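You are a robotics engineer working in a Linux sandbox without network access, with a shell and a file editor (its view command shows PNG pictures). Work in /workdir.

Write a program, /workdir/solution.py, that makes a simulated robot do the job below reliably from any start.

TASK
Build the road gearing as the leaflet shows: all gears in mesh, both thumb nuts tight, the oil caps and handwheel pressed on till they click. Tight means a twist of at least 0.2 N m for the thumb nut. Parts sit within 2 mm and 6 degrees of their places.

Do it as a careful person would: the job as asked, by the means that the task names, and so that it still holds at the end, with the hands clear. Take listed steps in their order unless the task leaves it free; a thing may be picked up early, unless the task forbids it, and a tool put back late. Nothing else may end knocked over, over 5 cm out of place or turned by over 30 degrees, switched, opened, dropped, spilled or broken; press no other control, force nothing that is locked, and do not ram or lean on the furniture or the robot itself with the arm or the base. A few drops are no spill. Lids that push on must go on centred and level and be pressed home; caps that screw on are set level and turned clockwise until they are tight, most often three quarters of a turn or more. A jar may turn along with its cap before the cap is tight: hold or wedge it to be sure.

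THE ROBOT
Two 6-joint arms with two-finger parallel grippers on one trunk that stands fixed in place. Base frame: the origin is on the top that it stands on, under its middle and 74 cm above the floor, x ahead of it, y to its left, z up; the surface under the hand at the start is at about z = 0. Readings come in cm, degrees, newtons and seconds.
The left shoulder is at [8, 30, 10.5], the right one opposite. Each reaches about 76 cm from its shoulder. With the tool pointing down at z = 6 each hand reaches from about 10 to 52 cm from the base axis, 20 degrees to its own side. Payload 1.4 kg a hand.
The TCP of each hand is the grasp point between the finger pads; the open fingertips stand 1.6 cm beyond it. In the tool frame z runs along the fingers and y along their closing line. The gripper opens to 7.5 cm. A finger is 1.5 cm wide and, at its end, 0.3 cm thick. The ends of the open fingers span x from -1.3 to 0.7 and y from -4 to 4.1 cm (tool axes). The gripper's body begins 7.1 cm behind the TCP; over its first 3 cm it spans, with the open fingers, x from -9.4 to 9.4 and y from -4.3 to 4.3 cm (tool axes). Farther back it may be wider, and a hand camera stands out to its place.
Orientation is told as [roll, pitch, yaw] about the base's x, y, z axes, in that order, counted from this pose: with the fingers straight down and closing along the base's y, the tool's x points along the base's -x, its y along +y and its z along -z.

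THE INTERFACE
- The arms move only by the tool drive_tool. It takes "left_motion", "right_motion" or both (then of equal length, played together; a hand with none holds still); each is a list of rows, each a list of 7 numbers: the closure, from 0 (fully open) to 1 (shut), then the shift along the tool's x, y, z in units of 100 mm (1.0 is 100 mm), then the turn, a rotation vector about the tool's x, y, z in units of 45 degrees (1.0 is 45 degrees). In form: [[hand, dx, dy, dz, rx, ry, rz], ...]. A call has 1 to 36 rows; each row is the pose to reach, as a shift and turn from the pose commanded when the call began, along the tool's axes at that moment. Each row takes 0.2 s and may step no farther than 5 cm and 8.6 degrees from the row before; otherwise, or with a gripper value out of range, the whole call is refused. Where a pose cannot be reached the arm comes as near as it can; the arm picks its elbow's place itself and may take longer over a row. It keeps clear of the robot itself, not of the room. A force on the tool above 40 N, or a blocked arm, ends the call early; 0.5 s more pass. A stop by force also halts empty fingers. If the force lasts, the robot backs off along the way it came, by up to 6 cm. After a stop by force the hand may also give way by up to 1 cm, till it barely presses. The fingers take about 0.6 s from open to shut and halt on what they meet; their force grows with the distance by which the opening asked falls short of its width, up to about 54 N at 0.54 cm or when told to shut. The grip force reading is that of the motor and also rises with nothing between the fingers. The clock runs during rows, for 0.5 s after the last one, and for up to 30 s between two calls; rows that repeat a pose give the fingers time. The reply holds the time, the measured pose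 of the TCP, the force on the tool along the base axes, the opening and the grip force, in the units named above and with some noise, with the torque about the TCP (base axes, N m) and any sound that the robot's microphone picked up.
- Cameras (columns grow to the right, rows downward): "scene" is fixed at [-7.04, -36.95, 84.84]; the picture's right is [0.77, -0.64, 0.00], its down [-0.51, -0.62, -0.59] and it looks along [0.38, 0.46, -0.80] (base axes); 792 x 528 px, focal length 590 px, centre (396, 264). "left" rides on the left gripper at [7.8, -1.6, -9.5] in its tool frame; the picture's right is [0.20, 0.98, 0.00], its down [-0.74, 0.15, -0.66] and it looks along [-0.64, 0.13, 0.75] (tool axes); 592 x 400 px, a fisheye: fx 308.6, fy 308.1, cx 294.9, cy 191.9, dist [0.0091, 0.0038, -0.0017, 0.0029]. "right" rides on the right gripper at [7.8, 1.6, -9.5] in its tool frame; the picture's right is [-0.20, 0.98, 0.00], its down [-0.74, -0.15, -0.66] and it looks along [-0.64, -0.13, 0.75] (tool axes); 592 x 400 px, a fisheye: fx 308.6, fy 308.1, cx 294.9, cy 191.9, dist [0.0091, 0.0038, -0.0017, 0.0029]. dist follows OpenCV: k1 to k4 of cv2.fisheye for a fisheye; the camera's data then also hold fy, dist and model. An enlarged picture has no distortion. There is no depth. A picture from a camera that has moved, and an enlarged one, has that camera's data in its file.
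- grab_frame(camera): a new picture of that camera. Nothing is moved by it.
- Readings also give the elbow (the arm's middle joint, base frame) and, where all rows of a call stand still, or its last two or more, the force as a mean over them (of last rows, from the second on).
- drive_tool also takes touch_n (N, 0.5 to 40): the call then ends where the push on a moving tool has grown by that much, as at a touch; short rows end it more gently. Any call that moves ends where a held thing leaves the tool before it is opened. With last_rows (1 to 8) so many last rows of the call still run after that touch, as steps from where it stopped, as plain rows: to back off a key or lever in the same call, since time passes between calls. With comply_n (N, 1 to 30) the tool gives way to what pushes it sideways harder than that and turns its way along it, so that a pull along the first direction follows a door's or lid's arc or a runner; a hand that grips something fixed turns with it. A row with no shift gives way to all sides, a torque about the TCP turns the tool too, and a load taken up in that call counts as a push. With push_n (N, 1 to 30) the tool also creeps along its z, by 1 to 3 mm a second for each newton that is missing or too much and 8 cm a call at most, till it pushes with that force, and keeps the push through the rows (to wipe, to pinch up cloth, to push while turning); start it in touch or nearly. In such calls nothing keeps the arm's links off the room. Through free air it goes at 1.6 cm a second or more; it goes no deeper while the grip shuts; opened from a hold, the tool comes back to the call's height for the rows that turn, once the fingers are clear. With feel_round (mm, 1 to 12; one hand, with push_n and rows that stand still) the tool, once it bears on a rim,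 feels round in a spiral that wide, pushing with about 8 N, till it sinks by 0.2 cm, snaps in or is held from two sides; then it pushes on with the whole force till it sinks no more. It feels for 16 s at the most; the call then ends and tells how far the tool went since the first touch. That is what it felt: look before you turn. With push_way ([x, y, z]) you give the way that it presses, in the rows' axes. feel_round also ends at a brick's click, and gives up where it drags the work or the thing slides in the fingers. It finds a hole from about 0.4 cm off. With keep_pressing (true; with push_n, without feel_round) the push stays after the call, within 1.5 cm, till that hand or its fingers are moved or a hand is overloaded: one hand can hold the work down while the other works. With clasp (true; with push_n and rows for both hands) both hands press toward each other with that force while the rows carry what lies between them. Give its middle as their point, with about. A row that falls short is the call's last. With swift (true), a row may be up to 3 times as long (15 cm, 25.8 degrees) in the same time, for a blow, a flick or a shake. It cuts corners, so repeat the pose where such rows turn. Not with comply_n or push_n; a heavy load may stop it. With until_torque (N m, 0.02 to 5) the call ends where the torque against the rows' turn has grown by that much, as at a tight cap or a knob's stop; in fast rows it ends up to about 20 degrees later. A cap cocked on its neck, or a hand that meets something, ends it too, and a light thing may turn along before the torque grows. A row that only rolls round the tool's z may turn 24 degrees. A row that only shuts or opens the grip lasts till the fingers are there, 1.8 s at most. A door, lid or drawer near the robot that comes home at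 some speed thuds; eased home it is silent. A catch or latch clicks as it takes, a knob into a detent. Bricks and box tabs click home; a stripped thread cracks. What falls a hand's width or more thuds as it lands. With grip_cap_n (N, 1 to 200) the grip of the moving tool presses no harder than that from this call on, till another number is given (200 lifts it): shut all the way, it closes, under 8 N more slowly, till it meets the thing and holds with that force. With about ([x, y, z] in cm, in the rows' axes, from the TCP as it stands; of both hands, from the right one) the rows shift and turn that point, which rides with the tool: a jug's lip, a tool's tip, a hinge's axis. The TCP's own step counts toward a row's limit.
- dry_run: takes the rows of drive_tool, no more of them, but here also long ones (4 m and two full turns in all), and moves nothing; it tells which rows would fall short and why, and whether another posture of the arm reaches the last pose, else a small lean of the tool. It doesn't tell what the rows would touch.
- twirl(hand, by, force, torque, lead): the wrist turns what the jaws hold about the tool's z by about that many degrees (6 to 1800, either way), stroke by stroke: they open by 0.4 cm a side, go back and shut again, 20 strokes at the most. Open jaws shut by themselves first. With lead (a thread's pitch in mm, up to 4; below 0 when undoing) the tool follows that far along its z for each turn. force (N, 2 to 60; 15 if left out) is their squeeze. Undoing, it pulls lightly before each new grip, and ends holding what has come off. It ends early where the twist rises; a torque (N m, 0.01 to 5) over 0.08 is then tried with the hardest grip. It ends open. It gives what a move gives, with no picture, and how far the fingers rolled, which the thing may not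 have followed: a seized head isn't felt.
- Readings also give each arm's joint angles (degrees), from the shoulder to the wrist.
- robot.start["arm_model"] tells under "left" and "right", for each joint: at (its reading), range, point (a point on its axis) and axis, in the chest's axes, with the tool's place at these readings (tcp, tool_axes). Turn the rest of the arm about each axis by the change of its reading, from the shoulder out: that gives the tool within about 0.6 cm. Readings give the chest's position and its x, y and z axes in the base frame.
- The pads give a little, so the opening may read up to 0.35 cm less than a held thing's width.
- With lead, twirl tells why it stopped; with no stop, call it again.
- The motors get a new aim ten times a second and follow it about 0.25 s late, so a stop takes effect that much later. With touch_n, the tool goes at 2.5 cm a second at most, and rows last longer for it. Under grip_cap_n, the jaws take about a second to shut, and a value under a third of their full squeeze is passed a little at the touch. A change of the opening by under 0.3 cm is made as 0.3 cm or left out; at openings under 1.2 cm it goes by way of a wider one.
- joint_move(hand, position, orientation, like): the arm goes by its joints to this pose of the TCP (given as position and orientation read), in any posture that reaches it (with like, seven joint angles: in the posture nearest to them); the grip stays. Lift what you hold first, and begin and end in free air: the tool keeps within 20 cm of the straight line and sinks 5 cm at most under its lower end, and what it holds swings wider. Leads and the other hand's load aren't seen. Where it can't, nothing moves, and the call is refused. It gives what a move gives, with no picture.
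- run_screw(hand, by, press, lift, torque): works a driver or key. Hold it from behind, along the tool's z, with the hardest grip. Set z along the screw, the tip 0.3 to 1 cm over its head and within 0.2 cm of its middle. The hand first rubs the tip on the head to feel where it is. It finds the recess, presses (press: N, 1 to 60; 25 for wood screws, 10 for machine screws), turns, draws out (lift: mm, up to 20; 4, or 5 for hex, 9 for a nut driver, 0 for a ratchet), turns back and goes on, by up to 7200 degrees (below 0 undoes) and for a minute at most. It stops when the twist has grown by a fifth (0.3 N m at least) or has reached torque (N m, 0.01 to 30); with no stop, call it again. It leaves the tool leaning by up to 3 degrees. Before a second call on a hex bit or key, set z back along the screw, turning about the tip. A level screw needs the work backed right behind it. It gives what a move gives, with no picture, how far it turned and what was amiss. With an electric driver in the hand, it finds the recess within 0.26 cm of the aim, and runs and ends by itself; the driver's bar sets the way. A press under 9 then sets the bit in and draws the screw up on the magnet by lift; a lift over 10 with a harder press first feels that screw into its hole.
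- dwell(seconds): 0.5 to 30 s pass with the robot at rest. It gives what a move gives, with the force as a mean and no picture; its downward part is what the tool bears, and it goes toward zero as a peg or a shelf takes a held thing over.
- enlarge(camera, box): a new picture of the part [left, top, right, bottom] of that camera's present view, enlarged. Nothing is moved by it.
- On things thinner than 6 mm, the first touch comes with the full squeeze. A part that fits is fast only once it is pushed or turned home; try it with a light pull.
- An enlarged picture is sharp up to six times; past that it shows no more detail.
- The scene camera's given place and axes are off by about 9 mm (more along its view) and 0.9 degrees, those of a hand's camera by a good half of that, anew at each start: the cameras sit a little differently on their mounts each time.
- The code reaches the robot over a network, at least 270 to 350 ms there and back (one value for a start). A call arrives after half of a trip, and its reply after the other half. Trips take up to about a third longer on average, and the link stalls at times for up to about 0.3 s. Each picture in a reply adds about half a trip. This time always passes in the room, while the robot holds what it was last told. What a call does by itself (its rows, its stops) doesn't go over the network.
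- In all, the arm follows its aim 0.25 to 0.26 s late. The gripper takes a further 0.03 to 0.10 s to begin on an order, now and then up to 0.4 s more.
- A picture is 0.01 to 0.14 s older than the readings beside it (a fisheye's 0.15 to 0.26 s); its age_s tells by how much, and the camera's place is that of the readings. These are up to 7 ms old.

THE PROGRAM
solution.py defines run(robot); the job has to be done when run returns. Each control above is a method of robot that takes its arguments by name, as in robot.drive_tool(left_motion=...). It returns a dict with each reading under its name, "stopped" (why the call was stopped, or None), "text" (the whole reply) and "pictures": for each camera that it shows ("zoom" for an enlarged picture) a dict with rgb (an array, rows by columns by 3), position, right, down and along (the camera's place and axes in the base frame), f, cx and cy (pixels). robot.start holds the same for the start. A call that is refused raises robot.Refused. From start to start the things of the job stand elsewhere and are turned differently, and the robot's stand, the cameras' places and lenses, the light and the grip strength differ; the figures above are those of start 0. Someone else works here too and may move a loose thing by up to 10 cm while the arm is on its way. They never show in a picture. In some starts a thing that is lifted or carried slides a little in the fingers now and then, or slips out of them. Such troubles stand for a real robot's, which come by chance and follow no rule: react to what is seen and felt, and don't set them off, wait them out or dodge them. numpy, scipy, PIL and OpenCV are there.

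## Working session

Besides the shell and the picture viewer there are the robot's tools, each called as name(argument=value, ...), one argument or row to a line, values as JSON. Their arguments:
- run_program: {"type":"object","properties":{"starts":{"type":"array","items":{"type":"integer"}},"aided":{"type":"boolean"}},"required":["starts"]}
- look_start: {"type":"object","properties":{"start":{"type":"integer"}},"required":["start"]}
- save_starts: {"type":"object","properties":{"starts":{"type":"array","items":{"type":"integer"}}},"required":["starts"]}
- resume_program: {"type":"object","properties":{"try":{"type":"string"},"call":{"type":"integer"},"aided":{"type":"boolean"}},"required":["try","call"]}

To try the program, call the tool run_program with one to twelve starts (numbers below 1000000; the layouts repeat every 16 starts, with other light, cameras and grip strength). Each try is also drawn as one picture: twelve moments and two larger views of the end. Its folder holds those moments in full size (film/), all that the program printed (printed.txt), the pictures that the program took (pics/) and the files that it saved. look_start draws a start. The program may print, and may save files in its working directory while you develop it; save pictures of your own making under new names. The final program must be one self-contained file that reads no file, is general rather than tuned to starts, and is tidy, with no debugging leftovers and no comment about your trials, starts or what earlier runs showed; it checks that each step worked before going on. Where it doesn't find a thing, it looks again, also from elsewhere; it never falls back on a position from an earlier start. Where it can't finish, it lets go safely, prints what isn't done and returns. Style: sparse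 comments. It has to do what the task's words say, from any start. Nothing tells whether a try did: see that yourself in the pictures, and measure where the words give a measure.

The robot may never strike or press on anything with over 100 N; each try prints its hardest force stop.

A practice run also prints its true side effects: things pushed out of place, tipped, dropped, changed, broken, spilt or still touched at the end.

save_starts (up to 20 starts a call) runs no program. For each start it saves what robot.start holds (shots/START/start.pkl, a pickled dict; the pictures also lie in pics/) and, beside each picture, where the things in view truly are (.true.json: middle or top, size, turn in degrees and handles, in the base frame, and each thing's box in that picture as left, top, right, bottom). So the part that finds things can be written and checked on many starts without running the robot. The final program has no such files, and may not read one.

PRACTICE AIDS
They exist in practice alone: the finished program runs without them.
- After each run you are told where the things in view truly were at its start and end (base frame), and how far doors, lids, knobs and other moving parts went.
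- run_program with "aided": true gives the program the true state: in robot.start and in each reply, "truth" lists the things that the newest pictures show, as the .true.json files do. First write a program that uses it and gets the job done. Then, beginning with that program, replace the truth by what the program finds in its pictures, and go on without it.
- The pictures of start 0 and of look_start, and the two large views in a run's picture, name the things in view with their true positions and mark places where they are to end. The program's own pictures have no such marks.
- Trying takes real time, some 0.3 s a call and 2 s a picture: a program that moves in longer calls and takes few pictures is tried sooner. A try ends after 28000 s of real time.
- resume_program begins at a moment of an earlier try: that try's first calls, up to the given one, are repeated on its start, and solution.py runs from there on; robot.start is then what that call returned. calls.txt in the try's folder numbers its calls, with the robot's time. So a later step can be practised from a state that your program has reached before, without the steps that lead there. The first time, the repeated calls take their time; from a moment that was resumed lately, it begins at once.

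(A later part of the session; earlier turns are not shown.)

```bash
cd /workdir && cat src/40_bed.py src/45_parts.py src/50_arm.py
```

```text
# ---------------------------------------------------------------- the bed

PLATE = np.array([4.585, 14.95, 2.6])
BUSH_Y = 0.495 + 5.1 * np.array([1.5, 0.5, -0.5, -1.5])
BUSH_TOP = PLATE[2] + 0.99
STUD_Y, STUD_TOP = (12.46, -12.66), 9.54
BOLTS = grid([-3.587, 3.587], [-13.95, 13.95], [PLATE[2] + 0.39])


def redness(c):
    return (c[..., 0] - c[..., 1]) / (c.sum(-1) + 30)


def bed_contour(view, fine=True):
    def contour(T):
        X, N = [], []
        for normal, n in ((EX, 70), (-EX, 70), (EY, 26), (-EY, 26)):
            along = np.abs(normal[[1, 0, 2]])
            X.append((normal + EZ + np.linspace(-0.96, 0.96, n)[:, None] * along) * PLATE)
            N.append(np.tile(normal, (n, 1)))
        rim = sum(map(len, X))
        if fine:
            for centres, r, n in ((grid([0], BUSH_Y, [BUSH_TOP]), 1.185, 28), (BOLTS, 0.528, 18)):
                X += [c + r * ring(around(n)) for c in centres]
                N += [ring(around(n))] * len(centres)
        X, N = np.concatenate(X), np.concatenate(N)
        c = Contour(X, np.cross(EZ, N))
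        M = inv(view.T) @ T
        uv, n = image_normals(view, M, c)
        side = ((view.pixels(apply(M, X - 0.45 * EZ)) - uv) * n).sum(1)
        plate = np.arange(len(X)) < rim
        mix = np.where(plate[:, None], np.where((side[:, None] > 0) & fine, EX, EX - 1.3 * EY), EY)
        keep = ~plate | (side < 0.2) | (side > 1.5) | (not fine)
        plate = plate[keep]

        def check(v, found, normal, seen):
            inner, outer = v.sample(found - 2.5 * normal), v.sample(found + 2.5 * normal)
            return np.where(plate[seen], (redness(inner) > 0.15) & (redness(v.sample(found - 6 * normal)) > 0.15)
                            & (outer[:, 0] > 1.05 * outer[:, 2]), redness(outer) > 0.1)
        return Contour(X[keep], c.D[keep], mix[keep], check)
    return contour


def sight_bed(view, cov, reaches):
    """Corrects view.T by the bed plate; cov is of a twist in the camera's frame."""
    start, T = view.T, np.eye(4)
    coarse = [r for r in reaches if r > 8]
    if coarse:
        T = refine(view, T, start, cov, bed_contour(view, False), coarse).T
    fit = refine(view, T, start, cov, bed_contour(view), reaches[len(coarse):], prior=np.eye(4), noise=0.7)
    fit.T = inv(fit.T) @ start
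    return fit


# ---------------------------------------------------------------- shapes of the parts

MODULE = 0.25
TOOTH = np.array([[-0.31, 0.215], [0.0, 0.185], [0.13, 0.14], [0.25, 0.075]])


def turned_edges(outline, eye, step, plain=()):
    """Creases and outlines, as seen from eye, of a section (radius, height) turned about z."""
    a, b = outline, np.roll(outline, -1, 0)
    normal = unit((b - a)[:, ::-1] * [1, -1])
    far, side, X, D = max(norm(eye[:2]), 1e-6), heading(eye), [np.zeros((0, 3))], [np.zeros((0, 3))]
    for k, (r, z) in enumerate(outline):
        if r > 0 and r not in plain:
            t = around(int(np.clip(2 * np.pi * r / step, 10, 44)))
            both = normal[[k - 1, k]]
            facing = both[:, :1] * (far * np.cos(t - side) - r) + both[:, 1:] * (eye[2] - z) > 0
            sharp, convex = both[0] @ both[1] < 0.8, both[0, 0] * both[1, 1] > both[0, 1] * both[1, 0]
            t = t[facing.all(0) & sharp | (facing[0] != facing[1]) & convex]
            X.append(r * ring(t) + z * EZ)
            D.append(ring(t + np.pi / 2))
        length = norm(b[k] - a[k])
        if normal[k, 0] > 0.2 and length > 0.2 and r not in plain:
            c = (r - normal[k, 1] / normal[k, 0] * (eye[2] - z)) / far
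            n = int(length / step) + 1
            along = a[k] + (np.arange(n)[:, None] + 0.5) / n * (b[k] - a[k])
            for t in side + np.arccos(c) * np.array([-1, 1]) if abs(c) < 1 else ():
                X.append(along[:, :1] * ring(t) + along[:, 1:] * EZ)
                D.append(np.tile(unit((b[k, 0] - r) * ring(t) + (b[k, 1] - z) * EZ), (n, 1)))
    return np.concatenate(X), np.concatenate(D)


def tooth_edges(teeth, z):
    pitch, rise = teeth * MODULE / 2, np.array([-0.14, 0.02, 0.16])
    width = [np.interp(rise + d, *TOOTH.T) for d in (0, 0.01)]
    flank = np.stack([pitch + rise, width[0], z + 0 * rise], 1)
    along = unit(np.stack([0.01 + 0 * rise, width[1] - width[0], 0 * rise], 1))
    X = np.concatenate([flank, flank * [1, -1, 1], [[pitch + MODULE, 0, z]]])
    D = np.concatenate([along, along * [1, -1, 1], [EY]])
    turns = pose(spin(EZ, around(teeth)))
    return apply(turns, X).reshape(-1, 3), apply(turns, D).reshape(-1, 3)


def circle_edges(centre, r, n):
    return centre + r * ring(around(n)), ring(around(n) + np.pi / 2)


class Turned:
    """A part that is round about its z axis, with its foot at z = 0. Wheels are (teeth, low, high)."""

    def __init__(self, name, outline, grips, wheels=(), two_ended=False):
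        self.name, self.outline, self.grips = name, np.array(outline, float), grips
        self.wheels, self.two_ended = wheels, two_ended
        self.height = self.outline[:, 1].max()
        self.middle = self.height / 2 * EZ
        drums = [(max(a[0], b[0]), a[1], b[1]) for a, b in zip(outline, outline[1:]) if b[1] > a[1] + 0.2]
        drums += [((n + 2) * MODULE / 2, low, high) for n, low, high in wheels]
        self.drums = [(r, low if low > 0.2 else 0, high if high < self.height - 0.2 else self.height) for r, low, high in drums]
        self.solid = Solid(drum(*d) for d in self.drums)
        self.radius = max(d[0] for d in self.drums)
        self.extent = np.hypot(self.radius, self.height / 2)
        self.skin = np.concatenate([r * ring(around(int(8 + 4 * r))) + z * EZ for r, low, high in self.drums
                                    for z in np.linspace(low, high, int((high - low) / 1.2) + 2)])
        section = np.zeros((450, 220), np.uint8)
        whole = self.outline * 50 + [10, 10]
        cv2.fillPoly(section, [np.where(whole[:, :1] > 10, whole, whole * [0, 1]).round().astype(np.int32)], 1)
        self.section = cv2.erode(section, np.ones((5, 5), np.uint8)) > 0

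    def width(self, z):
        return 2 * max(r for r, low, high in self.drums if low <= z <= high)

    def contains(self, X):
        r, z = norm(X[..., :2]), X[..., 2]
        inside = self.section[np.clip(z * 50 + 10.5, 0, 449).astype(int), np.clip(r * 50 + 10.5, 0, 219).astype(int)]
        for k, (n, low, high) in enumerate(self.wheels):
            rise = r - n * MODULE / 2
            half = np.interp(rise, *TOOTH.T, right=0) - 0.03 if k == 0 else 9.0 * (rise < MODULE)
            inside |= (z > low + 0.03) & (z < high - 0.03) & (rise > -0.4) & (r * np.abs(wrap(heading(X), 2 * np.pi / n)) < half)
        return inside

    def edges(self, eye, step):
        parts = [turned_edges(self.outline, eye, step, [round(n * MODULE / 2 - 0.3, 2) for n, _, _ in self.wheels])]
        for n, low, high in self.wheels[:1]:
            near, back = (high - 0.03, low + 0.06) if eye[2] > low else (low + 0.03, high - 0.06)
            X, D = tooth_edges(n, back)
            parts += [tooth_edges(n, near), (X[::2], D[::2])]
        return map(np.concatenate, zip(*parts))


class Bridge:
    """The bearing bridge, with the world's x and y as it is mounted."""
    name, height, wheels, two_ended, extent, radius = 'bearing bridge', 1.48, (), False, 14.0, 1.2
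    middle, half = np.array([0, -0.115, 0.4]), np.array([1.2, 13.815, 0.4])
    boss = np.array([[1.2, 0.8], [1.05, 0.8], [1.05, 1.48], [0.7, 1.48], [0.62, 1.4], [0.62, 0.8]])
    holes = [(STUD_Y[0], 0.44), (BUSH_Y[0], 0.62), (STUD_Y[1], 0.44)]
    solid = Solid([slab(middle, half, 0.8)] + [drum(1.05, 0.8, 1.48, 0, y) for y in BUSH_Y[1:]])
    skin = np.concatenate([grid([-1.2, 1.2], np.linspace(-13.8, 13.6, 24), [0, 0.8]), grid([-0.8, 0.8], BUSH_Y[1:], [1.48])])

    def contains(self, X):
        off = np.hypot(X[..., 0], np.abs(X[..., 1:2] - BUSH_Y).min(-1))
        return (self.solid.distance(X, 0.1) < -0.04) & (off > 0.66)

    def edges(self, eye, step):
        t, y = around(24) + np.pi / 24, np.linspace(-12.9, 12.7, int(np.clip(12 / step, 24, 70)))
        rim = np.concatenate([np.sign(ring(t)) * (self.half - 0.8) + 0.8 * ring(t) + self.middle[1] * EY, grid([-1.2, 1.2], y, [0])])
        along = np.concatenate([ring(t + np.pi / 2), np.tile(EY, (2 * len(y), 1))])
        parts = [(rim + z * EZ, along) for z in (0, 0.8)]
        parts += [circle_edges([0, y, 0.8 * (eye[2] > 0.4)], r, 16) for y, r in self.holes]
        for y in BUSH_Y[1:]:
            X, D = turned_edges(self.boss, eye - y * EY, step, [1.2])
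            parts.append((X + y * EY, D))
        return map(np.concatenate, zip(*parts))


def bored(outside, bore):
    top = outside[-1][1]
    return [(bore + 0.08, 0), *outside, (bore + 0.08, top), (bore, top - 0.08), (bore, 0.08)]


def tube(radius, height, bore):
    return bored([(radius - 0.05, 0), (radius, 0.05), (radius, height - 0.05), (radius - 0.05, height)], bore)


AXLE = Turned('stub axle', [(0, 0), (0.44, 0), (0.6, 0.16), (0.6, 6.34), (0.44, 6.5), (0, 6.5)], [5.2, 4.2, 3.25], two_ended=True)
PINION = Turned('pinion shaft', [(0, 0), (0.44, 0), (0.6, 0.16), (0.6, 1.55), (1.2, 1.55), (1.2, 2.45), (0.9, 2.45), (0.9, 5.5),
                                 (0.6, 5.5), (0.6, 7.98), (0.43, 8.15), (0, 8.15)], [6.7, 4.4], [(12, 1.55, 2.45)])
SHORT = Turned('short spacer', tube(1, 1, 0.62), [0.85], two_ended=True)
TALL = Turned('tall spacer', tube(1, 2, 0.62), [1.2], two_ended=True)
DOUBLE = Turned('double gear', bored([(3.2, 0), (3.2, 0.9), (1.2, 0.9), (1.2, 2), (1, 2), (1, 3.1), (0.95, 3.15)], 0.62), [2.88],
                [(28, 0, 0.9), (12, 0.9, 2)])
FINAL = Turned('final drive gear', bored([(3.2, 0), (3.2, 0.9), (1.1, 0.9), (1.1, 2.1), (1.05, 2.15)], 0.62), [1.8], [(28, 0, 0.9)])
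PILLAR = Turned('pillar', tube(0.8, 5.2, 0.44), [4.0, 2.6], two_ended=True)
NUT = Turned('thumb nut', bored([(0.72, 0), (0.72, 0.55), (1.36, 0.55), (1.36, 1.44)], 0.44), [1.2])
CAP = Turned('oil cap', [(0, 0), (0.48, 0), (0.6, 0.12), (0.6, 0.6), (0.77, 0.6), (0.85, 0.68), (0.85, 1.72), (0.76, 1.8),
                         (0.55, 2.02), (0.25, 2.14), (0, 2.17)], [1.25])
WHEEL = Turned('handwheel', [(0.62, 0), (1, 0), (1, 1), (2.4, 1), (2.4, 1.77), (2.33, 1.84), (1.96, 1.84), (1.89, 1.63),
                             (1, 1.63), (0.9, 1.84), (0, 1.84), (0, 1.5), (0.62, 1.5)], [1.5])
BRIDGE = Bridge()


# ---------------------------------------------------------------- finding a part's pose

RAY_STEPS = np.concatenate([[0.06, 0.12], np.arange(0.2, 3, 0.14), np.arange(3, 11, 0.3)])


def outline_of(kind, view, blocked=None):
    """The function that gives a part's visible contour at a pose; blocked tells which world points hide it."""
    def contour(T):
        eye = apply(inv(T), view.T[:3, 3])
        X, D = kind.edges(eye, 9 / np.clip(view.scale(apply(T, kind.middle)), 30, 70))
        keep = view.inside(view.project(apply(T, X)), -0.25 * view.h) & (np.abs((unit(eye - X) * D).sum(1)) < 0.97)
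        X, D = X[keep], D[keep]
        rays = X[:, None] + RAY_STEPS[:, None] * unit(eye - X)[:, None]
        keep = ~kind.contains(rays[:, :34]).any(1)
        if blocked and keep.any():
            keep[keep] = ~blocked(apply(T, rays[keep])).any(1)
        return Contour(X[keep], D[keep])
    return contour


def agreement(view, T, c):
    return float(edge_scores(view, T[None], c, 1.3)[0]) if len(c.X) > 5 else 0.0


def tooth_phase(view, T, kind, wheel, blocked):
    """The turn about the part's axis at which a tooth of that wheel points along its x, and how plainly it shows."""
    n, _, high = wheel
    eye, turns = apply(inv(T), view.T[:3, 3]), np.linspace(-1, 1, 25)[:-1] * np.pi / n
    X, D = tooth_edges(n, high if eye[2] > high else wheel[1])
    rays = X[:, None] + RAY_STEPS[:, None] * unit(eye - X)[:, None]
    keep = ~kind.contains(rays[:, 2:34]).any(1) & ~blocked(apply(T, rays)).any(1)
    if keep.sum() < 10:
        return 0.0, 0.0
    sigma = 0.04 * view.scale(T[:3, 3])
    scores = edge_scores(view, T @ pose(spin(EZ, turns)), Contour(X[keep], D[keep]), sigma)
    return turns[scores.argmax()], scores.max() - np.median(scores)


def locate(view, kind, T, span, doubt, blocked, axes=np.eye(3), effort=700):
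    """Fits a part near pose T. Span is how far to search and doubt the prior's spread, as twists about its middle."""
    frame, cov = pose(axes, apply(T, kind.middle)), np.diag(np.square(doubt))
    size, contour = view.scale(frame[:3, 3]), outline_of(kind, view, blocked)
    c = contour(T)
    if len(c.X) < 8:
        return Fit(T, cov, 0.0, 0)
    some = np.argsort(scatter(len(c.X))[:, 0])[:130]
    roll = np.pi / kind.wheels[0][0] if kind.wheels else 0.0
    found = search(view, T, frame, Contour(c.X[some], c.D[some]), span, effort * (3 if roll else 1), roll)
    if roll:
        T = pose(aligning(found[:3, 2], T[:3, 2]) @ found[:3, :3], T[:3, 3])
        cov = cov + np.pad(np.outer(axes.T @ T[:3, 2], axes.T @ T[:3, 2]), (3, 0))
    fit = refine(view, found, frame, cov, contour, np.maximum(np.array([0.11, 0.07, 0.04]) * size, [3, 2, 1.5]), T)
    fit.score = agreement(view, fit.T, contour(fit.T))
    return fit


# ---------------------------------------------------------------- an arm

ERROR_SPREAD = np.array([0.01, 0.012, 0.025, 0.045, 0.045, 0.045] + [0.55] * 3 + [0.007] * 3 + [1.0] * 3)
MODEL_NOISE = np.diag([0.1] * 3 + [0.25 * DEG] * 3) ** 2
LAG = 0.2 * DEG
STIFFNESS = 100 * np.array([80, 80, 80, 10, 10, 10.0])


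class Arm:
    """One arm. Its poses are true ones in the world; error holds the joints' offsets, the camera's and the stand's."""

    def __init__(self, robot, name):
        self.robot, self.name, self.reply = robot, name, robot.start
        model = robot.start['arm_model'][name]
        self.root = pose(p=np.add([*model['point'][0][:2], model['point'][1][2]], [0, 0, robot.start['chest position'][2]]))
        span = np.array(model['range'], float)[[0, 1, 3, 4, 5, 6]] - np.array([0, 0, 0, 0, 90, 0])[:, None]
        span *= np.sign([model['axis'][0][2], 1, 1, 1, 1, 1])[:, None]
        self.low, self.high = span.min(1) * DEG, span.max(1) * DEG
        self.low[2] = max(self.low[2], BEND + 8 * DEG)
        self.first = View(robot.start['pictures'][name])
        self.lens = inv(self.reading()) @ self.first.read
        self.station = np.eye(4)
        self.error, self.spread = np.zeros(15), np.diag(ERROR_SPREAD ** 2)
        self.sightings, self.mount_seen = [], None
        self.fix = np.eye(4)
        self.command = self.reading()
        self.opening, self.squeeze = FULL_GAP, None
        self.load = self.hold = None

    def get(self, key):
        return np.array(self.reply[f'{self.name}_{key}'], float)

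    def reading(self):
        roll, pitch, yaw = self.get('orientation') * DEG
        return pose(spin(EZ, yaw) @ spin(EY, pitch) @ spin(EX, roll) @ DOWN, self.get('position'))

    def read_joints(self, T):
        return pose_to_joints(inv(self.root) @ T)

    @property
    def q(self):
        return self.read_joints(self.reading())

    @property
    def gap(self):
        return float(self.get('finger_gap'))

    def base(self, error=None):
        return self.station @ self.root @ pose(p=(self.error if error is None else error)[12:])

    def mount(self, error=None):
        return twist((self.error if error is None else error)[6:12]) @ self.lens

    def forward(self, q, error=None):
        return self.base(error) @ joints_to_pose(q + (self.error if error is None else error)[:6])

    def inverse(self, T):
        return pose_to_joints(inv(self.base()) @ T) - self.error[:6]

    def slack(self, q):
        return np.nan_to_num(np.minimum(q - self.low, self.high - q).min(-1), nan=-1.0)

    @property
    def T(self):
        return self.forward(self.q) @ self.fix

    def strain(self, q, point, force):
        """How far beyond q the soft joints must aim for a point of the tool to push with that force."""
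        here = apply(self.forward(q), point)
        return np.stack([(apply(self.forward(q + 1e-5 * d), point) - here) @ force for d in np.eye(6)], -1) / (1e-5 * STIFFNESS)

    def camera_misfit(self, error, q, T):
        return untwist(inv(T) @ self.forward(q, error) @ self.mount(error))

    def calibrate(self):
        q, T, root = (np.array(a) for a in zip(*self.sightings))

        def residuals(e):
            r = (root @ self.camera_misfit(e, q, T)[..., None])[..., 0]
            r = r / np.maximum(1, norm(r) / 4)[:, None] ** 0.5
            seen = [] if self.mount_seen is None else self.mount_seen[1] @ (e[6:12] - self.mount_seen[0])
            return np.concatenate([r.ravel(), e / ERROR_SPREAD, seen])
        for _ in range(3):
            r = residuals(self.error)
            J = np.stack([(residuals(self.error + 1e-5 * d) - r) / 1e-5 for d in np.eye(15)], 1)
            self.spread = np.linalg.inv(J.T @ J)
            self.error = self.error - self.spread @ J.T @ r

    def sight_fingers(self, views):
        """Learns the camera's place from the open fingers, which stand still while the ground changes."""
        view = copy.copy(views[0])
        view.img, view.T = np.mean([v.img for v in views], 0), self.lens
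        view.hidden, view.tensors = np.zeros_like(view.hidden), {}
        z = np.concatenate([np.linspace(1.35, -1.0, 16), np.linspace(-1.35, -3.5, 20)])
        edge = [np.stack([0.6 + 0 * z, FULL_GAP / 2 + finger_thickness(z + dz), z + dz], 1) for dz in (0, 0.01)]
        X = np.concatenate([edge[0], grid([0.55], FULL_GAP / 2 + np.array([0.02, 0.08, 0.14]), [TIP])])
        D = np.concatenate([unit(edge[1] - edge[0]), np.tile(-EY, (3, 1))])
        c = Contour(np.concatenate([X, X * [1, -1, 1]]), np.concatenate([D, D * [-1, 1, -1]]))
        T = search(view, np.eye(4), np.eye(4), c, [1.6, 1.6, 1.6, 0, 0, 0], 4000)
        fit = refine(view, T, np.eye(4), np.diag(2 * ERROR_SPREAD[6:12]) ** 2, lambda _: c, [3, 2, 1.5], np.eye(4), 0.5)
        if fit.support > 0.7:
            self.mount_seen = untwist(inv(fit.T)), np.linalg.cholesky(np.linalg.inv(fit.cov)).T
        return fit

    def camera_doubt(self, q):
        T = self.forward(q) @ self.mount()
        J = np.stack([self.camera_misfit(self.error + 1e-5 * d, q, T) / 1e-5 for d in np.eye(15)], 1)
        return J @ self.spread @ J.T + MODEL_NOISE

    def picture(self, box=None):
        if box is None:
            view = View(self.robot.grab_frame(camera=self.name)['pictures'][self.name])
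        else:
            view = View(self.robot.enlarge(camera=self.name, box=[int(round(b)) for b in box])['pictures']['zoom'])
        view.q = self.read_joints(view.read @ inv(self.lens))
        view.T = self.forward(view.q) @ self.fix @ self.mount()
        return view

    def zoom(self, centre, radius):
        """An enlarged picture of a ball in the world, or None where it is out of view."""
        view = self.first
        view.T = self.T @ self.mount()
        size = np.array([view.w, view.h])
        uv, half = view.project(centre), np.clip(radius * view.scale(centre), 40, view.h / 2 - 1)
        if not view.inside(uv, 3):
            return None
        uv = np.clip(uv, half, size - half)
        return self.picture([*(uv - half), *(uv + half)])

    def localise(self, view, learn=True):
        """Corrects the view and the arm's pose by the bed plate, if enough of it shows."""
        doubt = self.camera_doubt(view.q)
        vague = np.sqrt(np.trace(doubt[3:, 3:])) > 1.5 * DEG
        view.T = self.forward(view.q) @ self.mount()
        fit = sight_bed(view, 2 * doubt, [40, 25, 14, 7, 4, 2.5, 2] if vague else [12, 6, 3.5, 2.5, 2])
        if fit.count < (200 if vague else 50) or fit.support < (0.7 if vague else 0.35):
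            view.T = self.forward(view.q) @ self.fix @ self.mount()
            return False
        if learn and fit.count > 140 and all(np.abs(view.q - s[0]).max() > 6 * DEG for s in self.sightings):
            self.sightings.append((view.q, fit.T, np.linalg.cholesky(np.linalg.inv(MODEL_NOISE + 4 * fit.cov)).T))
            self.calibrate()
        view.T = fit.T
        self.fix = inv(self.forward(view.q)) @ fit.T @ inv(self.mount())
        return True

    def rows(self, poses):
        steps = untwist(inv(self.command) @ np.array(poses))
        wide = np.flatnonzero(norm(steps[:, 3:]) > 165 * DEG)
        return [[float(x) for x in (1 - self.opening / FULL_GAP, *(s[:3] / 10), *(s[3:] / (45 * DEG)))]
                for s in (steps[:wide[0]] if len(wide) else steps)]

    def drive(self, poses, **options):
        """Plays poses (as the robot reads them), one a row. Returns why it stopped, or None."""
        poses = list(poses)
        if self.squeeze is not None:
            options['grip_cap_n'] = self.squeeze
        while poses:
            rows = self.rows(poses[:36])
            self.reply = self.robot.drive_tool(**{f'{self.name}_motion': rows}, **options)
            self.command, poses = poses[len(rows) - 1], poses[len(rows):]
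            stopped = self.reply['stopped'] or ('out of reach' if 'out of reach' in self.reply['text'] else None)
            if stopped:
                self.command = self.reading()
                return stopped
        return None

    def accepts(self, path):
        """Whether the robot itself would follow a path of joint readings."""
        poses = self.root @ joints_to_pose(path[np.linspace(0, len(path) - 1, 24).astype(int)])
        try:
            return 'fall short' not in self.robot.dry_run(**{f'{self.name}_motion': self.rows(poses)})['text']
        except self.robot.Refused:
            return False

    def play(self, path, pace=3.5, rest=1, **options):
        """Follows a dense path of joint readings, easing in and out; pace is in cm a row."""
        poses = self.root @ joints_to_pose(path)
        hops = untwist(inv(poses[:-1]) @ poses[1:])
        effort = np.maximum(norm(hops[:, :3]) / pace, norm(hops[:, 3:]) / min(7.5 * DEG, pace * 4 * DEG))
        length = np.concatenate([[0], np.cumsum(effort + 1e-9)])
        n = int(np.ceil(length[-1])) + (2 if length[-1] > 1.5 else 0)
        speed = np.minimum(np.minimum(np.arange(1, n + 1), np.arange(n, 0, -1)) / 2, 1)
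        marks = np.cumsum(speed) / speed.sum() * length[-1]
        q = np.stack([np.interp(marks, length, path[:, j]) for j in range(6)], 1)
        poses = list(self.root @ joints_to_pose(q))
        return self.drive(poses + poses[-1:] * rest, **options)

    def follow(self, path, pace, free=True, **options):
        """Plays a path a little ahead of the joints' friction, and learns from where a free move comes to rest."""
        lead = LAG * np.clip(np.diff(path, axis=0) / np.abs(np.diff(path, axis=0)).max(1, initial=1e-9)[:, None] * 12, -1, 1)
        stopped = self.play(np.vstack([self.read_joints(self.command), path[1:] + lead]), pace, **options)
        if free and not stopped:
            felt = self.root @ joints_to_pose(self.q + lead[-1])
            self.command = self.command @ twist(0.45 * untwist(inv(self.command) @ felt))
        return stopped

    def travel(self, stops, pace=3.5):
        """Goes by joints through the given joint readings."""
        self.fix = np.eye(4)
        stopped = self.follow(joint_path([self.q, *stops]), pace)
        if stopped:
            raise Trouble(f'the {self.name} arm was stopped: {stopped}')

    def trace(self, poses, pace=1.5, **options):
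        """Goes through true poses that lie close together."""
        path = self.inverse(np.array(poses) @ inv(self.fix))
        if self.slack(path).min() < 0:
            raise Trouble(f'the {self.name} arm is at its limit')
        return self.follow(path, pace, **options)

    def move(self, *stops, pace=1.5, **options):
        """Goes in straight lines through true poses."""
        return self.trace(line([self.T, *stops]), pace, **options)

    def settle(self, T, point, within=0.05, tries=3):
        """Brings a point (in the tool frame) to where it is with the tool at T."""
        for _ in range(tries):
            stopped = self.move(T)
            if stopped:
                raise Trouble(f'the {self.name} arm was stopped: {stopped}')
            if norm((apply(self.T, point) - apply(T, point)) * [1, 1, 0.4]) < within:
                break

    def grip(self, opening, squeeze=None):
        self.opening, self.squeeze = float(np.clip(opening, 0, FULL_GAP)), squeeze or self.squeeze
        return self.drive([self.command] * 2)


def joint_path(stops, step=1.5 * DEG):
    path = [np.array(stops[:1])]
    for a, b in zip(stops, stops[1:]):
        path.append(np.linspace(a, b, int(np.abs(b - a).max() / step) + 2)[1:])
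    return np.concatenate(path)


def line(stops, step=0.4):
    poses = [stops[0]]
    for a, b in zip(stops, stops[1:]):
        d = untwist(inv(a) @ b)
        poses += list(a @ twist(np.linspace(0, d, int(max(norm(d[:3]), 12 * norm(d[3:])) / step) + 2)[1:]))
    return np.array(poses)
```

```bash
cd /workdir && cat src/55_plan.py src/60_hands.py exp/devlib.py
```

```text
# ---------------------------------------------------------------- planning

PAD = np.array([0.02, 0.0, 1.0])
SPINS = pose(spin(EZ, around(24)))


@dataclass(eq=False)
class Part:
    kind: object
    T: np.ndarray
    seat: object = None

    @property
    def centre(self):
        return apply(self.T, self.kind.middle)


@dataclass(eq=False)
class Seat:
    """A part's place: its foot begins to engage at the height entry and is home at z."""
    kind: object
    y: float
    z: float
    entry: float
    part: Part = None

    @property
    def T(self):
        return pose(p=[0, self.y, self.z])


@dataclass
class Grasps:
    """Tool poses in a part's frame, with the width held and a cost for each."""
    G: np.ndarray
    width: np.ndarray
    cost: np.ndarray


@functools.cache
def grasps_of(kind):
    rows = []
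    if kind is BRIDGE:
        for y, yaw, pitch, back in itertools.product((0.5, 3.0, -2.0), (90, -90), range(-40, 41, 5), (0.35, 0.55)):
            R = tool_pose([0, 0, 0], yaw * DEG, pitch * DEG)[:3, :3]
            rows.append((pose(R, [0, y, 0.45] - R @ (PAD + back * EZ)), 2.4, (pitch / 25) ** 2 + abs(y - 0.5) / 2 + back))
    else:
        for (k, z), pitch, back in itertools.product(enumerate(kind.grips), np.arange(-90, 91, 6), (0, 0.22, 0.42)):
            R = tool_pose([0, 0, 0], 0, pitch * DEG)[:3, :3]
            rows.append((pose(R, z * EZ - R @ (PAD + back * EZ)), kind.width(z), min((pitch / 25) ** 2, 3) + 0.7 * k + 2 * back))
    fits = [(kind.solid.distance(apply(G, balls(w + 0.7)[:, :3])) - balls(w + 0.7)[:, 3]).min() > 0.12 for G, w, _ in rows]
    return Grasps(*(np.array(column) for column in zip(*itertools.compress(rows, fits))))


@functools.cache
def sized_balls(gap):
    return hand_balls(gap)


def balls(gap):
    return sized_balls(round(float(gap), 1))


def to_segment(P, a, b):
    a, b = np.asarray(a, float)[..., None, :], np.asarray(b, float)[..., None, :]
    t = np.clip(((P - a) * (b - a)).sum(-1) / ((b - a) ** 2).sum(-1), 0, 1)
    return norm(P - a - t[..., None] * (b - a))


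def self_room(arm, q):
    """How far the joint readings q keep the hand beyond the robot's own margin to its body."""
    limbs, hand = limb_points(q), balls(5.0)[::3]
    hand = np.concatenate([hand, balls(5.0)[-8:]])
    P = np.concatenate([apply(joints_to_pose(q), hand[:, :3]), limbs[:, -2:]], 1)
    r, mast = np.append(hand[:, 3], [3, 3]), [0.9, 0] - arm.root[:2, 3]
    return np.min([(to_segment(P, -10 * EZ, 0 * EZ) - r).min(1) - 7.0,
                   (to_segment(P, SHOULDER * ring(q[:, 0]), limbs[:, 2]) - r).min(1) - 6.0,
                   (norm(P[..., :2] - mast) - r).min(1) - 2.5, norm(limbs[..., :2] - mast).min(1) - 5.0], 0)


def room(arm, q, solid, gap, skin=None):
    """Spare room of the arm (and of points in the tool frame) at joint readings q; more is asked far from the pads."""
    hand = balls(gap) if skin is None else np.concatenate([balls(gap), np.pad(skin, ((0, 0), (0, 1)))])
    need = hand[:, 3] + 0.08 + 0.07 * norm(hand[:, :3] - PAD) * (hand[:, 3] > 0)
    spare = (solid.distance(apply(arm.forward(q), hand[:, :3]), 8.5) - need).min(1)
    limbs = apply(arm.base(), limb_points(q + arm.error[:6]))
    return np.minimum(spare, solid.distance(limbs, 9.0).min(1) - 5.5)


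def stand_solid(arm):
    """The arm's column, its foot plate and the mast."""
    x, y, z = arm.root[:3, 3]
    mast = [drum(r, low - z, high - z, -x, -y) for r, low, high in ((5.4, 0, 4), (4.6, 4, 10), (3, 10, 35), (3, 35, 55), (3, 55, 110))]
    return Solid([drum(4.6, -z, 2), slab([0, 0, 0.2 - z], [3.9, 10.2, 0.2]), *mast]).at(arm.base())


def rod(a, b, radius, beyond):
    return pose(aligning(EZ, unit(b - a)), (a + b) / 2), np.array([radius, radius, norm(b - a) / 2 + beyond, radius])


def arm_solid(arm, q=None):
    q = arm.q if q is None else q
    true = q + arm.error[:6]
    limbs, bend = limb_points(true), true[1] + true[2]
    crook = limbs[2] + 6 * (np.sin(bend) * EZ - np.cos(bend) * ring(true[0]))
    shoulder, elbow, crook, wrist, hand = apply(arm.base(), [SHOULDER * ring(true[0]), limbs[2], crook, limbs[7], limbs[9]])
    return (Solid([rod(shoulder, elbow, 4.6, 3), rod(elbow, crook, 5.8, 3.8), rod(crook, wrist, 5, 3.5), rod(wrist, hand, 5, 3)])
            + Solid([slab([-4.4, 0, -11.5], [5.6, 5.5, 7]), slab([-2.2, 0, -1.5], [3.2, 4.6, 3.2]),
                     slab([5, 0, -11], [5.5, 3.5, 3])]).at(arm.forward(q)))


def reach_costs(arm, poses, solid, gaps, lifts):
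    """For each tool pose, a cost (inf if it can't be) of standing there and at the given lifts above it."""
    cost = np.zeros(len(poses))
    for level, lift in enumerate(lifts):
        alive = np.flatnonzero(cost < np.inf)
        q = arm.inverse(pose(p=np.multiply.outer(np.broadcast_to(lift, len(poses))[alive], EZ)) @ poses[alive])
        slack = arm.slack(q)
        cost[alive] += np.where(slack > 3.5 * DEG, np.clip(1 - slack / (14 * DEG), 0, 1) * 0.8, np.inf)
        alive, q = alive[slack > 3.5 * DEG], q[slack > 3.5 * DEG]
        for gap in np.unique(gaps[alive]):
            pick = gaps[alive] == gap
            own, spare = self_room(arm, q[pick]), room(arm, q[pick], solid, gap)
            cost[alive[pick]] += np.where((own > 0) & (spare > 0), np.clip(1 - own / 4, 0, 1) * 1.5
                                          + np.clip(1 - spare / (0.8 if level else 0.4), 0, 1), np.inf)
    return cost


def find_route(arm, goal, solid, margin=1.3):
    """Joint readings to pass on a clear way to goal, or None."""
    start, gap = arm.q, max(arm.gap, arm.opening)
    skin = None if arm.load is None else apply(arm.hold, arm.load.kind.skin)
    ends = np.array([start, goal])
    at_ends, own_at_ends = room(arm, ends, solid, gap, skin), self_room(arm, ends)

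    def clear(stops):
        path = joint_path([start, *stops, goal], 2 * DEG)
        P = apply(arm.forward(path), [[0, 0, 1.6], [8, 0, -10], [-9, 0, -8]])
        away = np.stack([norm(P - P[k]).max(1) for k in (0, -1)], 1)
        need = np.minimum((at_ends - 0.15 + 0.2 * away).min(1), margin)
        own = np.minimum((own_at_ends - 0.3 + 0.15 * away).min(1), 3.0)
        return (arm.slack(path[1:]).min() > 0 and (self_room(arm, path) > own).all()
                and (room(arm, path[::3], solid, gap, skin) > need[::3]).all() and (room(arm, path, solid, gap, skin) > need).all())

    def raised(q):
        options = [[]] + [[q - angle * DEG * np.eye(6)[1]] for angle in (10, 22, 36)]
        for lift in (3, 7):
            up = arm.inverse(shifted(arm.forward(q), lift * EZ))
            options += [[up], [up, up - 16 * DEG * np.eye(6)[1]]] if arm.slack(up) > DEG else []
        return options

    def length(stops):
        return np.abs(np.diff([start, *stops, goal], axis=0) * [1.5, 2, 1.5, 1, 1, 1]).max(1).sum() + 0.1 * len(stops)

    plain = sorted((a + b[::-1] for a in raised(start) for b in raised(goal)), key=length)
    rng = np.random.default_rng(0)
    roundabout = []
    for _ in range(250):
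        via = start + rng.uniform(0.1, 0.9, 6) * (goal - start) + rng.normal([0, -18, -8, 0, 0, 0], [14, 14, 14, 25, 22, 25]) * DEG
        stops = plain[rng.integers(len(plain))]
        roundabout.append([s for s in stops if norm(s - start) < norm(s - goal)] + [via]
                          + [s for s in stops if norm(s - start) >= norm(s - goal)])
    return next((stops + [goal] for stops in plain + sorted(roundabout, key=length) if clear(stops)), None)


# ---------------------------------------------------------------- handling

BED = Solid([slab([0, 0, 1.3], [5.4, 15.7, 1.3])] + [drum(1.19, 2.6, 3.6, 0, y) for y in BUSH_Y]
            + [drum(0.4, 2.6, STUD_TOP, 0, y) for y in STUD_Y] + [drum(0.6, 2.6, 3.0, x, y) for x, y, _ in BOLTS])
TABLE = Solid([slab([0, 0, -10], [200, 200, 10])])


@dataclass
class Plan:
    arm: Arm
    part: Part
    G: np.ndarray
    width: float
    pick: np.ndarray
    place: np.ndarray
    cost: float
    seat: Seat = None


def top_of(kind, T):
    return apply(T, kind.skin)[:, 2].max()


def hover_lift(kind, T, poses, least):
    return np.maximum(top_of(kind, T) + 1.4 - apply(poses, TIP * EZ)[..., 2], least)


def canonical(kind, T):
    """The same pose with the upper end on top and, for a round part, its x in the plumb plane through its axis."""
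    if kind is BRIDGE:
        return T
    if kind.two_ended and T[2, 2] < 0:
        T = T @ pose(spin(EX, np.pi), kind.height * EZ)
    if abs(T[2, 2]) > 0.99:
        return T
    y = unit(np.cross(EZ, T[:3, 2]))
    return pose(np.stack([np.cross(y, T[:3, 2]), y, T[:3, 2]], 1), T[:3, 3])


class Hands:
    """The two arms, what they know of the bench, and how they take, carry and put down its parts."""

    def __init__(self, robot):
        self.robot, self.arms = robot, [Arm(robot, 'left'), Arm(robot, 'right')]
        self.parts, self.fixtures = [], TABLE

    def other(self, arm):
        return self.arms[arm is self.arms[0]]

    def solid(self, *without):
        carried = [a.load for a in self.arms]
        return sum((p.kind.solid.at(p.T) for p in self.parts if p not in without and p not in carried), self.fixtures)

    def blocker(self, arm, view, *without):
        solid, tool = self.solid(*without), arm.mount() @ inv(view.T)
        if arm.load and arm.load not in without:
            solid = solid + arm.load.kind.solid.at(inv(tool) @ arm.hold)
        return lambda X: (solid.distance(X, 0.05) < -0.05) | in_fingers(apply(tool, X), arm.gap, 0.05)

    def home(self, arm):
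        return np.array([np.sign(arm.root[1, 3]) * 22, -12, 78, 62, 0, 0]) * DEG

    def park(self, arm):
        if np.abs(arm.q - self.home(arm)).max() > 3 * DEG:
            self.go(arm, self.home(arm), False)

    def go(self, arm, q, make_way=True):
        other = self.other(arm)
        if make_way:
            self.park(other)
        stops = find_route(arm, q, self.solid() + arm_solid(other))
        if stops is None:
            raise Trouble(f'no clear way for the {arm.name} arm')
        arm.travel(stops, 3.0 if arm.load else 4.0)

    def choices(self, arm, kind, T, solid, least_lift, spare, wanted=None):
        """For each grasp of a part at T: the lowest cost, and the tool pose that has it."""
        grasps = grasps_of(kind)
        poses = T @ (np.eye(4)[None] if kind is BRIDGE else SPINS)[None] @ grasps.G[:, None]
        usable = (np.abs(poses[..., 2, 1]) < (0.5 if kind is BRIDGE else 0.16)) & (poses[..., 2, 2] < 0.1)
        if wanted is not None:
            usable &= wanted[:, None]
        lift = hover_lift(kind, T, poses[usable], least_lift)
        costs = np.full(usable.shape, np.inf)
        gaps = np.broadcast_to(np.minimum(grasps.width[:, None] + spare, FULL_GAP), usable.shape)[usable]
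        costs[usable] = reach_costs(arm, poses[usable], solid, gaps, (0.0, lift, lift / 2)) + 4 * np.abs(poses[usable][:, 2, 1])
        return costs.min(1), poses[np.arange(len(poses)), costs.argmin(1)]

    def plan(self, part, T, lift, seat=None, arms=None):
        """The best way to take the part and put it at T with one grasp, or None."""
        best, grasps, solid = None, grasps_of(part.kind), self.solid(part)
        for arm in arms or self.arms:
            taking, picks = self.choices(arm, part.kind, canonical(part.kind, part.T), solid, 3.0, 1.1)
            putting, places = self.choices(arm, part.kind, T, solid, lift, 0.8, taking < np.inf)
            cost = taking + putting + grasps.cost
            k = cost.argmin()
            if cost[k] < (best.cost if best else np.inf):
                best = Plan(arm, part, grasps.G[k], grasps.width[k], picks[k], places[k], cost[k], seat)
        return best

    def look_at(self, arm, part, span, doubt, radius=None):
        kind = part.kind
        view = arm.zoom(part.centre, radius or kind.extent + span[0] + 1.5) if kind is not BRIDGE else arm.picture()
        if view is None:
            return None
        fit = locate(view, kind, part.T, span, doubt, self.blocker(arm, view, part))
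        note('look', arm, view, kind, fit)
        return fit

    def fetch(self, plan):
        arm, part, kind = plan.arm, plan.part, plan.part.kind
        lift = hover_lift(kind, part.T, plan.pick, 3.0) * EZ
        arm.opening = min(plan.width + 1.5, FULL_GAP)
        self.go(arm, arm.inverse(shifted(plan.pick, lift)))
        before = part.T
        turns = kind is BRIDGE or abs(part.T[2, 2]) < 0.99
        fit = self.look_at(arm, part, [1, 1, 0.2, 0, 0, 0.1 * turns], [1, 1, 0.12, 0.01, 0.01, 0.2 if turns else 0.001])
        if fit is None or fit.score < 0.33:
            raise Trouble(f'the {kind.name} is not where it was')
        part.T = fit.T
        pick = fit.T @ inv(before) @ plan.pick if kind is BRIDGE else self.carried_over(kind, before, fit.T, plan.pick)
        arm.settle(shifted(pick, lift * 0.8), PAD, 0.15, 2)
        stopped = arm.move(pick, touch_n=7)
        log('  descent', stopped, 'miss', arm.T[:3, 3] - pick[:3, 3], 'F', arm.get('contact_force'))
        if stopped:
            raise Trouble('met something')
        arm.grip(0, 30)
        log('  gap', arm.gap, 'of', plan.width, 'force', arm.get('finger_force'), arm.get('contact_force'))
        if abs(arm.gap - plan.width + 0.1) > 0.35:
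            raise Trouble('missed')
        arm.load, arm.hold = part, inv(arm.T) @ part.T
        arm.hold[1, 3] -= apply(arm.hold, apply(plan.G, PAD) * [0, 1, 1])[1]
        stopped = arm.move(shifted(arm.T, lift + 0.5 * EZ), free=False)
        log('  lift', stopped, arm.gap, arm.get('contact_force'))

    def carried_over(self, kind, before, after, T):
        a, b = apply(before, kind.middle), apply(after, kind.middle)
        return pose(p=b) @ pose(aligning(before[:3, 2], after[:3, 2])) @ pose(p=-a) @ T

    def study_hold(self, arm, slack=1.0):
        kind, part = arm.load.kind, arm.load
        view = arm.zoom(apply(arm.T @ arm.hold, kind.middle), kind.extent + 1.0) if kind is not BRIDGE else arm.picture()
        tool = view.T @ inv(arm.mount())
        fit = locate(view, kind, tool @ arm.hold, slack * np.array([0.4, 0.1, 0.4, 0.02, 0.08, 0.02]),
                     slack * np.array([0.15, 0.06, 0.12, 0.012, 0.05, 0.012]), self.blocker(arm, view, part), tool[:3, :3])
        note('hold', arm, view, kind, fit)
        hold = inv(tool) @ fit.T
        log('  hold change', apply(hold, kind.middle) - apply(arm.hold, kind.middle), 'foot', hold[:3, 3] - arm.hold[:3, 3],
            'tilt', rotvec(aligning(arm.hold[:3, 2], hold[:3, 2])) / DEG, 'score', fit.score)
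        if fit.score > 0.25:
            arm.hold = hold
        return fit.score

    def sight(self, arm):
        view = arm.picture()
        ok = arm.localise(view)
        log('  sight', ok, arm.fix[:3, 3], rotvec(arm.fix[:3, :3]) / DEG)
        note('sight', arm, view)
        return view

    def aimed(self, arm, T, like, mate=None):
        """The tool pose near like that holds the load at T, turned about its axis as it comes."""
        kind, held = arm.load.kind, like @ arm.hold
        if kind is BRIDGE:
            return T @ inv(arm.hold)
        R = aligning(held[:3, 2], T[:3, 2]) @ held[:3, :3]
        if mate is not None:
            n = kind.wheels[0][0]
            R = spin(EZ, wrap(mate - heading(R[:, 0]), 2 * np.pi / n)) @ R
        return pose(R, T[:3, 3]) @ inv(arm.hold)


import pickle, time, os, traceback, signal, threading
BORN, LAST, LIMIT = time.time(), [time.time()], [1500]
class Overdue(BaseException): pass
def watchdog(*a):
    if time.time() - LAST[0] > 240 or time.time() - BORN > LIMIT[0]:
        log('WATCHDOG', ''.join(traceback.format_stack(a[1])[-8:])); save(); os._exit(3)
def guard():
    try: signal.signal(signal.SIGALRM, watchdog); signal.setitimer(signal.ITIMER_REAL, 10, 10)
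    except ValueError:
        import sys; me = threading.get_ident()
        def loop():
            while True: time.sleep(10); watchdog(0, sys._current_frames()[me])
        threading.Thread(target=loop, daemon=True).start()
LOG = []
NOW = [None]
def log(*a):
    with open('log.txt', 'a') as f: print(*[np.round(x, 2).tolist() if isinstance(x, (np.ndarray, float, np.floating)) else x for x in a], file=f)
def keep(tag, arm, v, **k):
    LOG.append(dict(tag=tag, h=arm.name, rgb=cv2.imencode('.jpg', v.img.astype(np.uint8), [1, 97, cv2.IMWRITE_JPEG_SAMPLING_FACTOR, cv2.IMWRITE_JPEG_SAMPLING_FACTOR_444])[1], f=v.f, c=v.c, k=v.k, T=v.T, read=v.read, q=getattr(v, 'q', None), gap=arm.gap, tool=arm.T, mount=arm.mount(), lens=arm.lens, hold=arm.hold, load=arm.load and arm.load.kind.name, **k))
def note(tag, arm, v, kind=None, fit=None):
    keep(tag, arm, v, kind=kind and kind.name, fit=fit and fit.T, score=fit and fit.score)
    log('   #%d' % (len(LOG) - 1), tag, kind.name if kind else '', fit.score if fit else '')
def save():
    pickle.dump(LOG, open('log.pkl', 'wb'))
class Counted:
    def __init__(self, robot, n=0): guard(); self.r, self.n, self.start, self.Refused, self.t, self.last = robot, n, robot.start, robot.Refused, 0, None
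    def __getattr__(self, name):
        f = getattr(self.r, name)
        def call(**k):
            self.n += 1; LAST[0] = time.time(); out = f(**k); LAST[0] = time.time(); self.t = out.get('t', self.t); self.last = out
            if 'sound' in out.get('text', '') or 'click' in out.get('text', ''): log('   TEXT', [l for l in out['text'].split('\n') if 'sound' in l or 'click' in l])
            return out
        return call
KINDS_BY_NAME = {k.name: k for k in (AXLE, PINION, SHORT, TALL, DOUBLE, FINAL, PILLAR, NUT, CAP, WHEEL, BRIDGE)}
class Pk(pickle.Pickler):
    def persistent_id(self, o):
        if isinstance(o, Counted): return 'robot'
        if isinstance(o, (Turned, Bridge)): return 'kind:' + o.name
        if isinstance(o, type) and globals().get(o.__name__) is o: return 'cls:' + o.__name__
def checkpoint(job, name):
    for a in job.arms: a.reply = {k: v for k, v in a.reply.items() if k != 'pictures'}
    Pk(open(f'state_{name}.pkl', 'wb')).dump(job); log('CHECKPOINT', name, 'call', job.robot.n, 't', job.robot.t)
def restore(robot, path):
    class Up(pickle.Unpickler):
        def persistent_load(self, p): return robot if p == 'robot' else KINDS_BY_NAME[p[5:]] if p[:5] == 'kind:' else globals()[p[4:]]
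    return Up(open(path, 'rb')).load()
```

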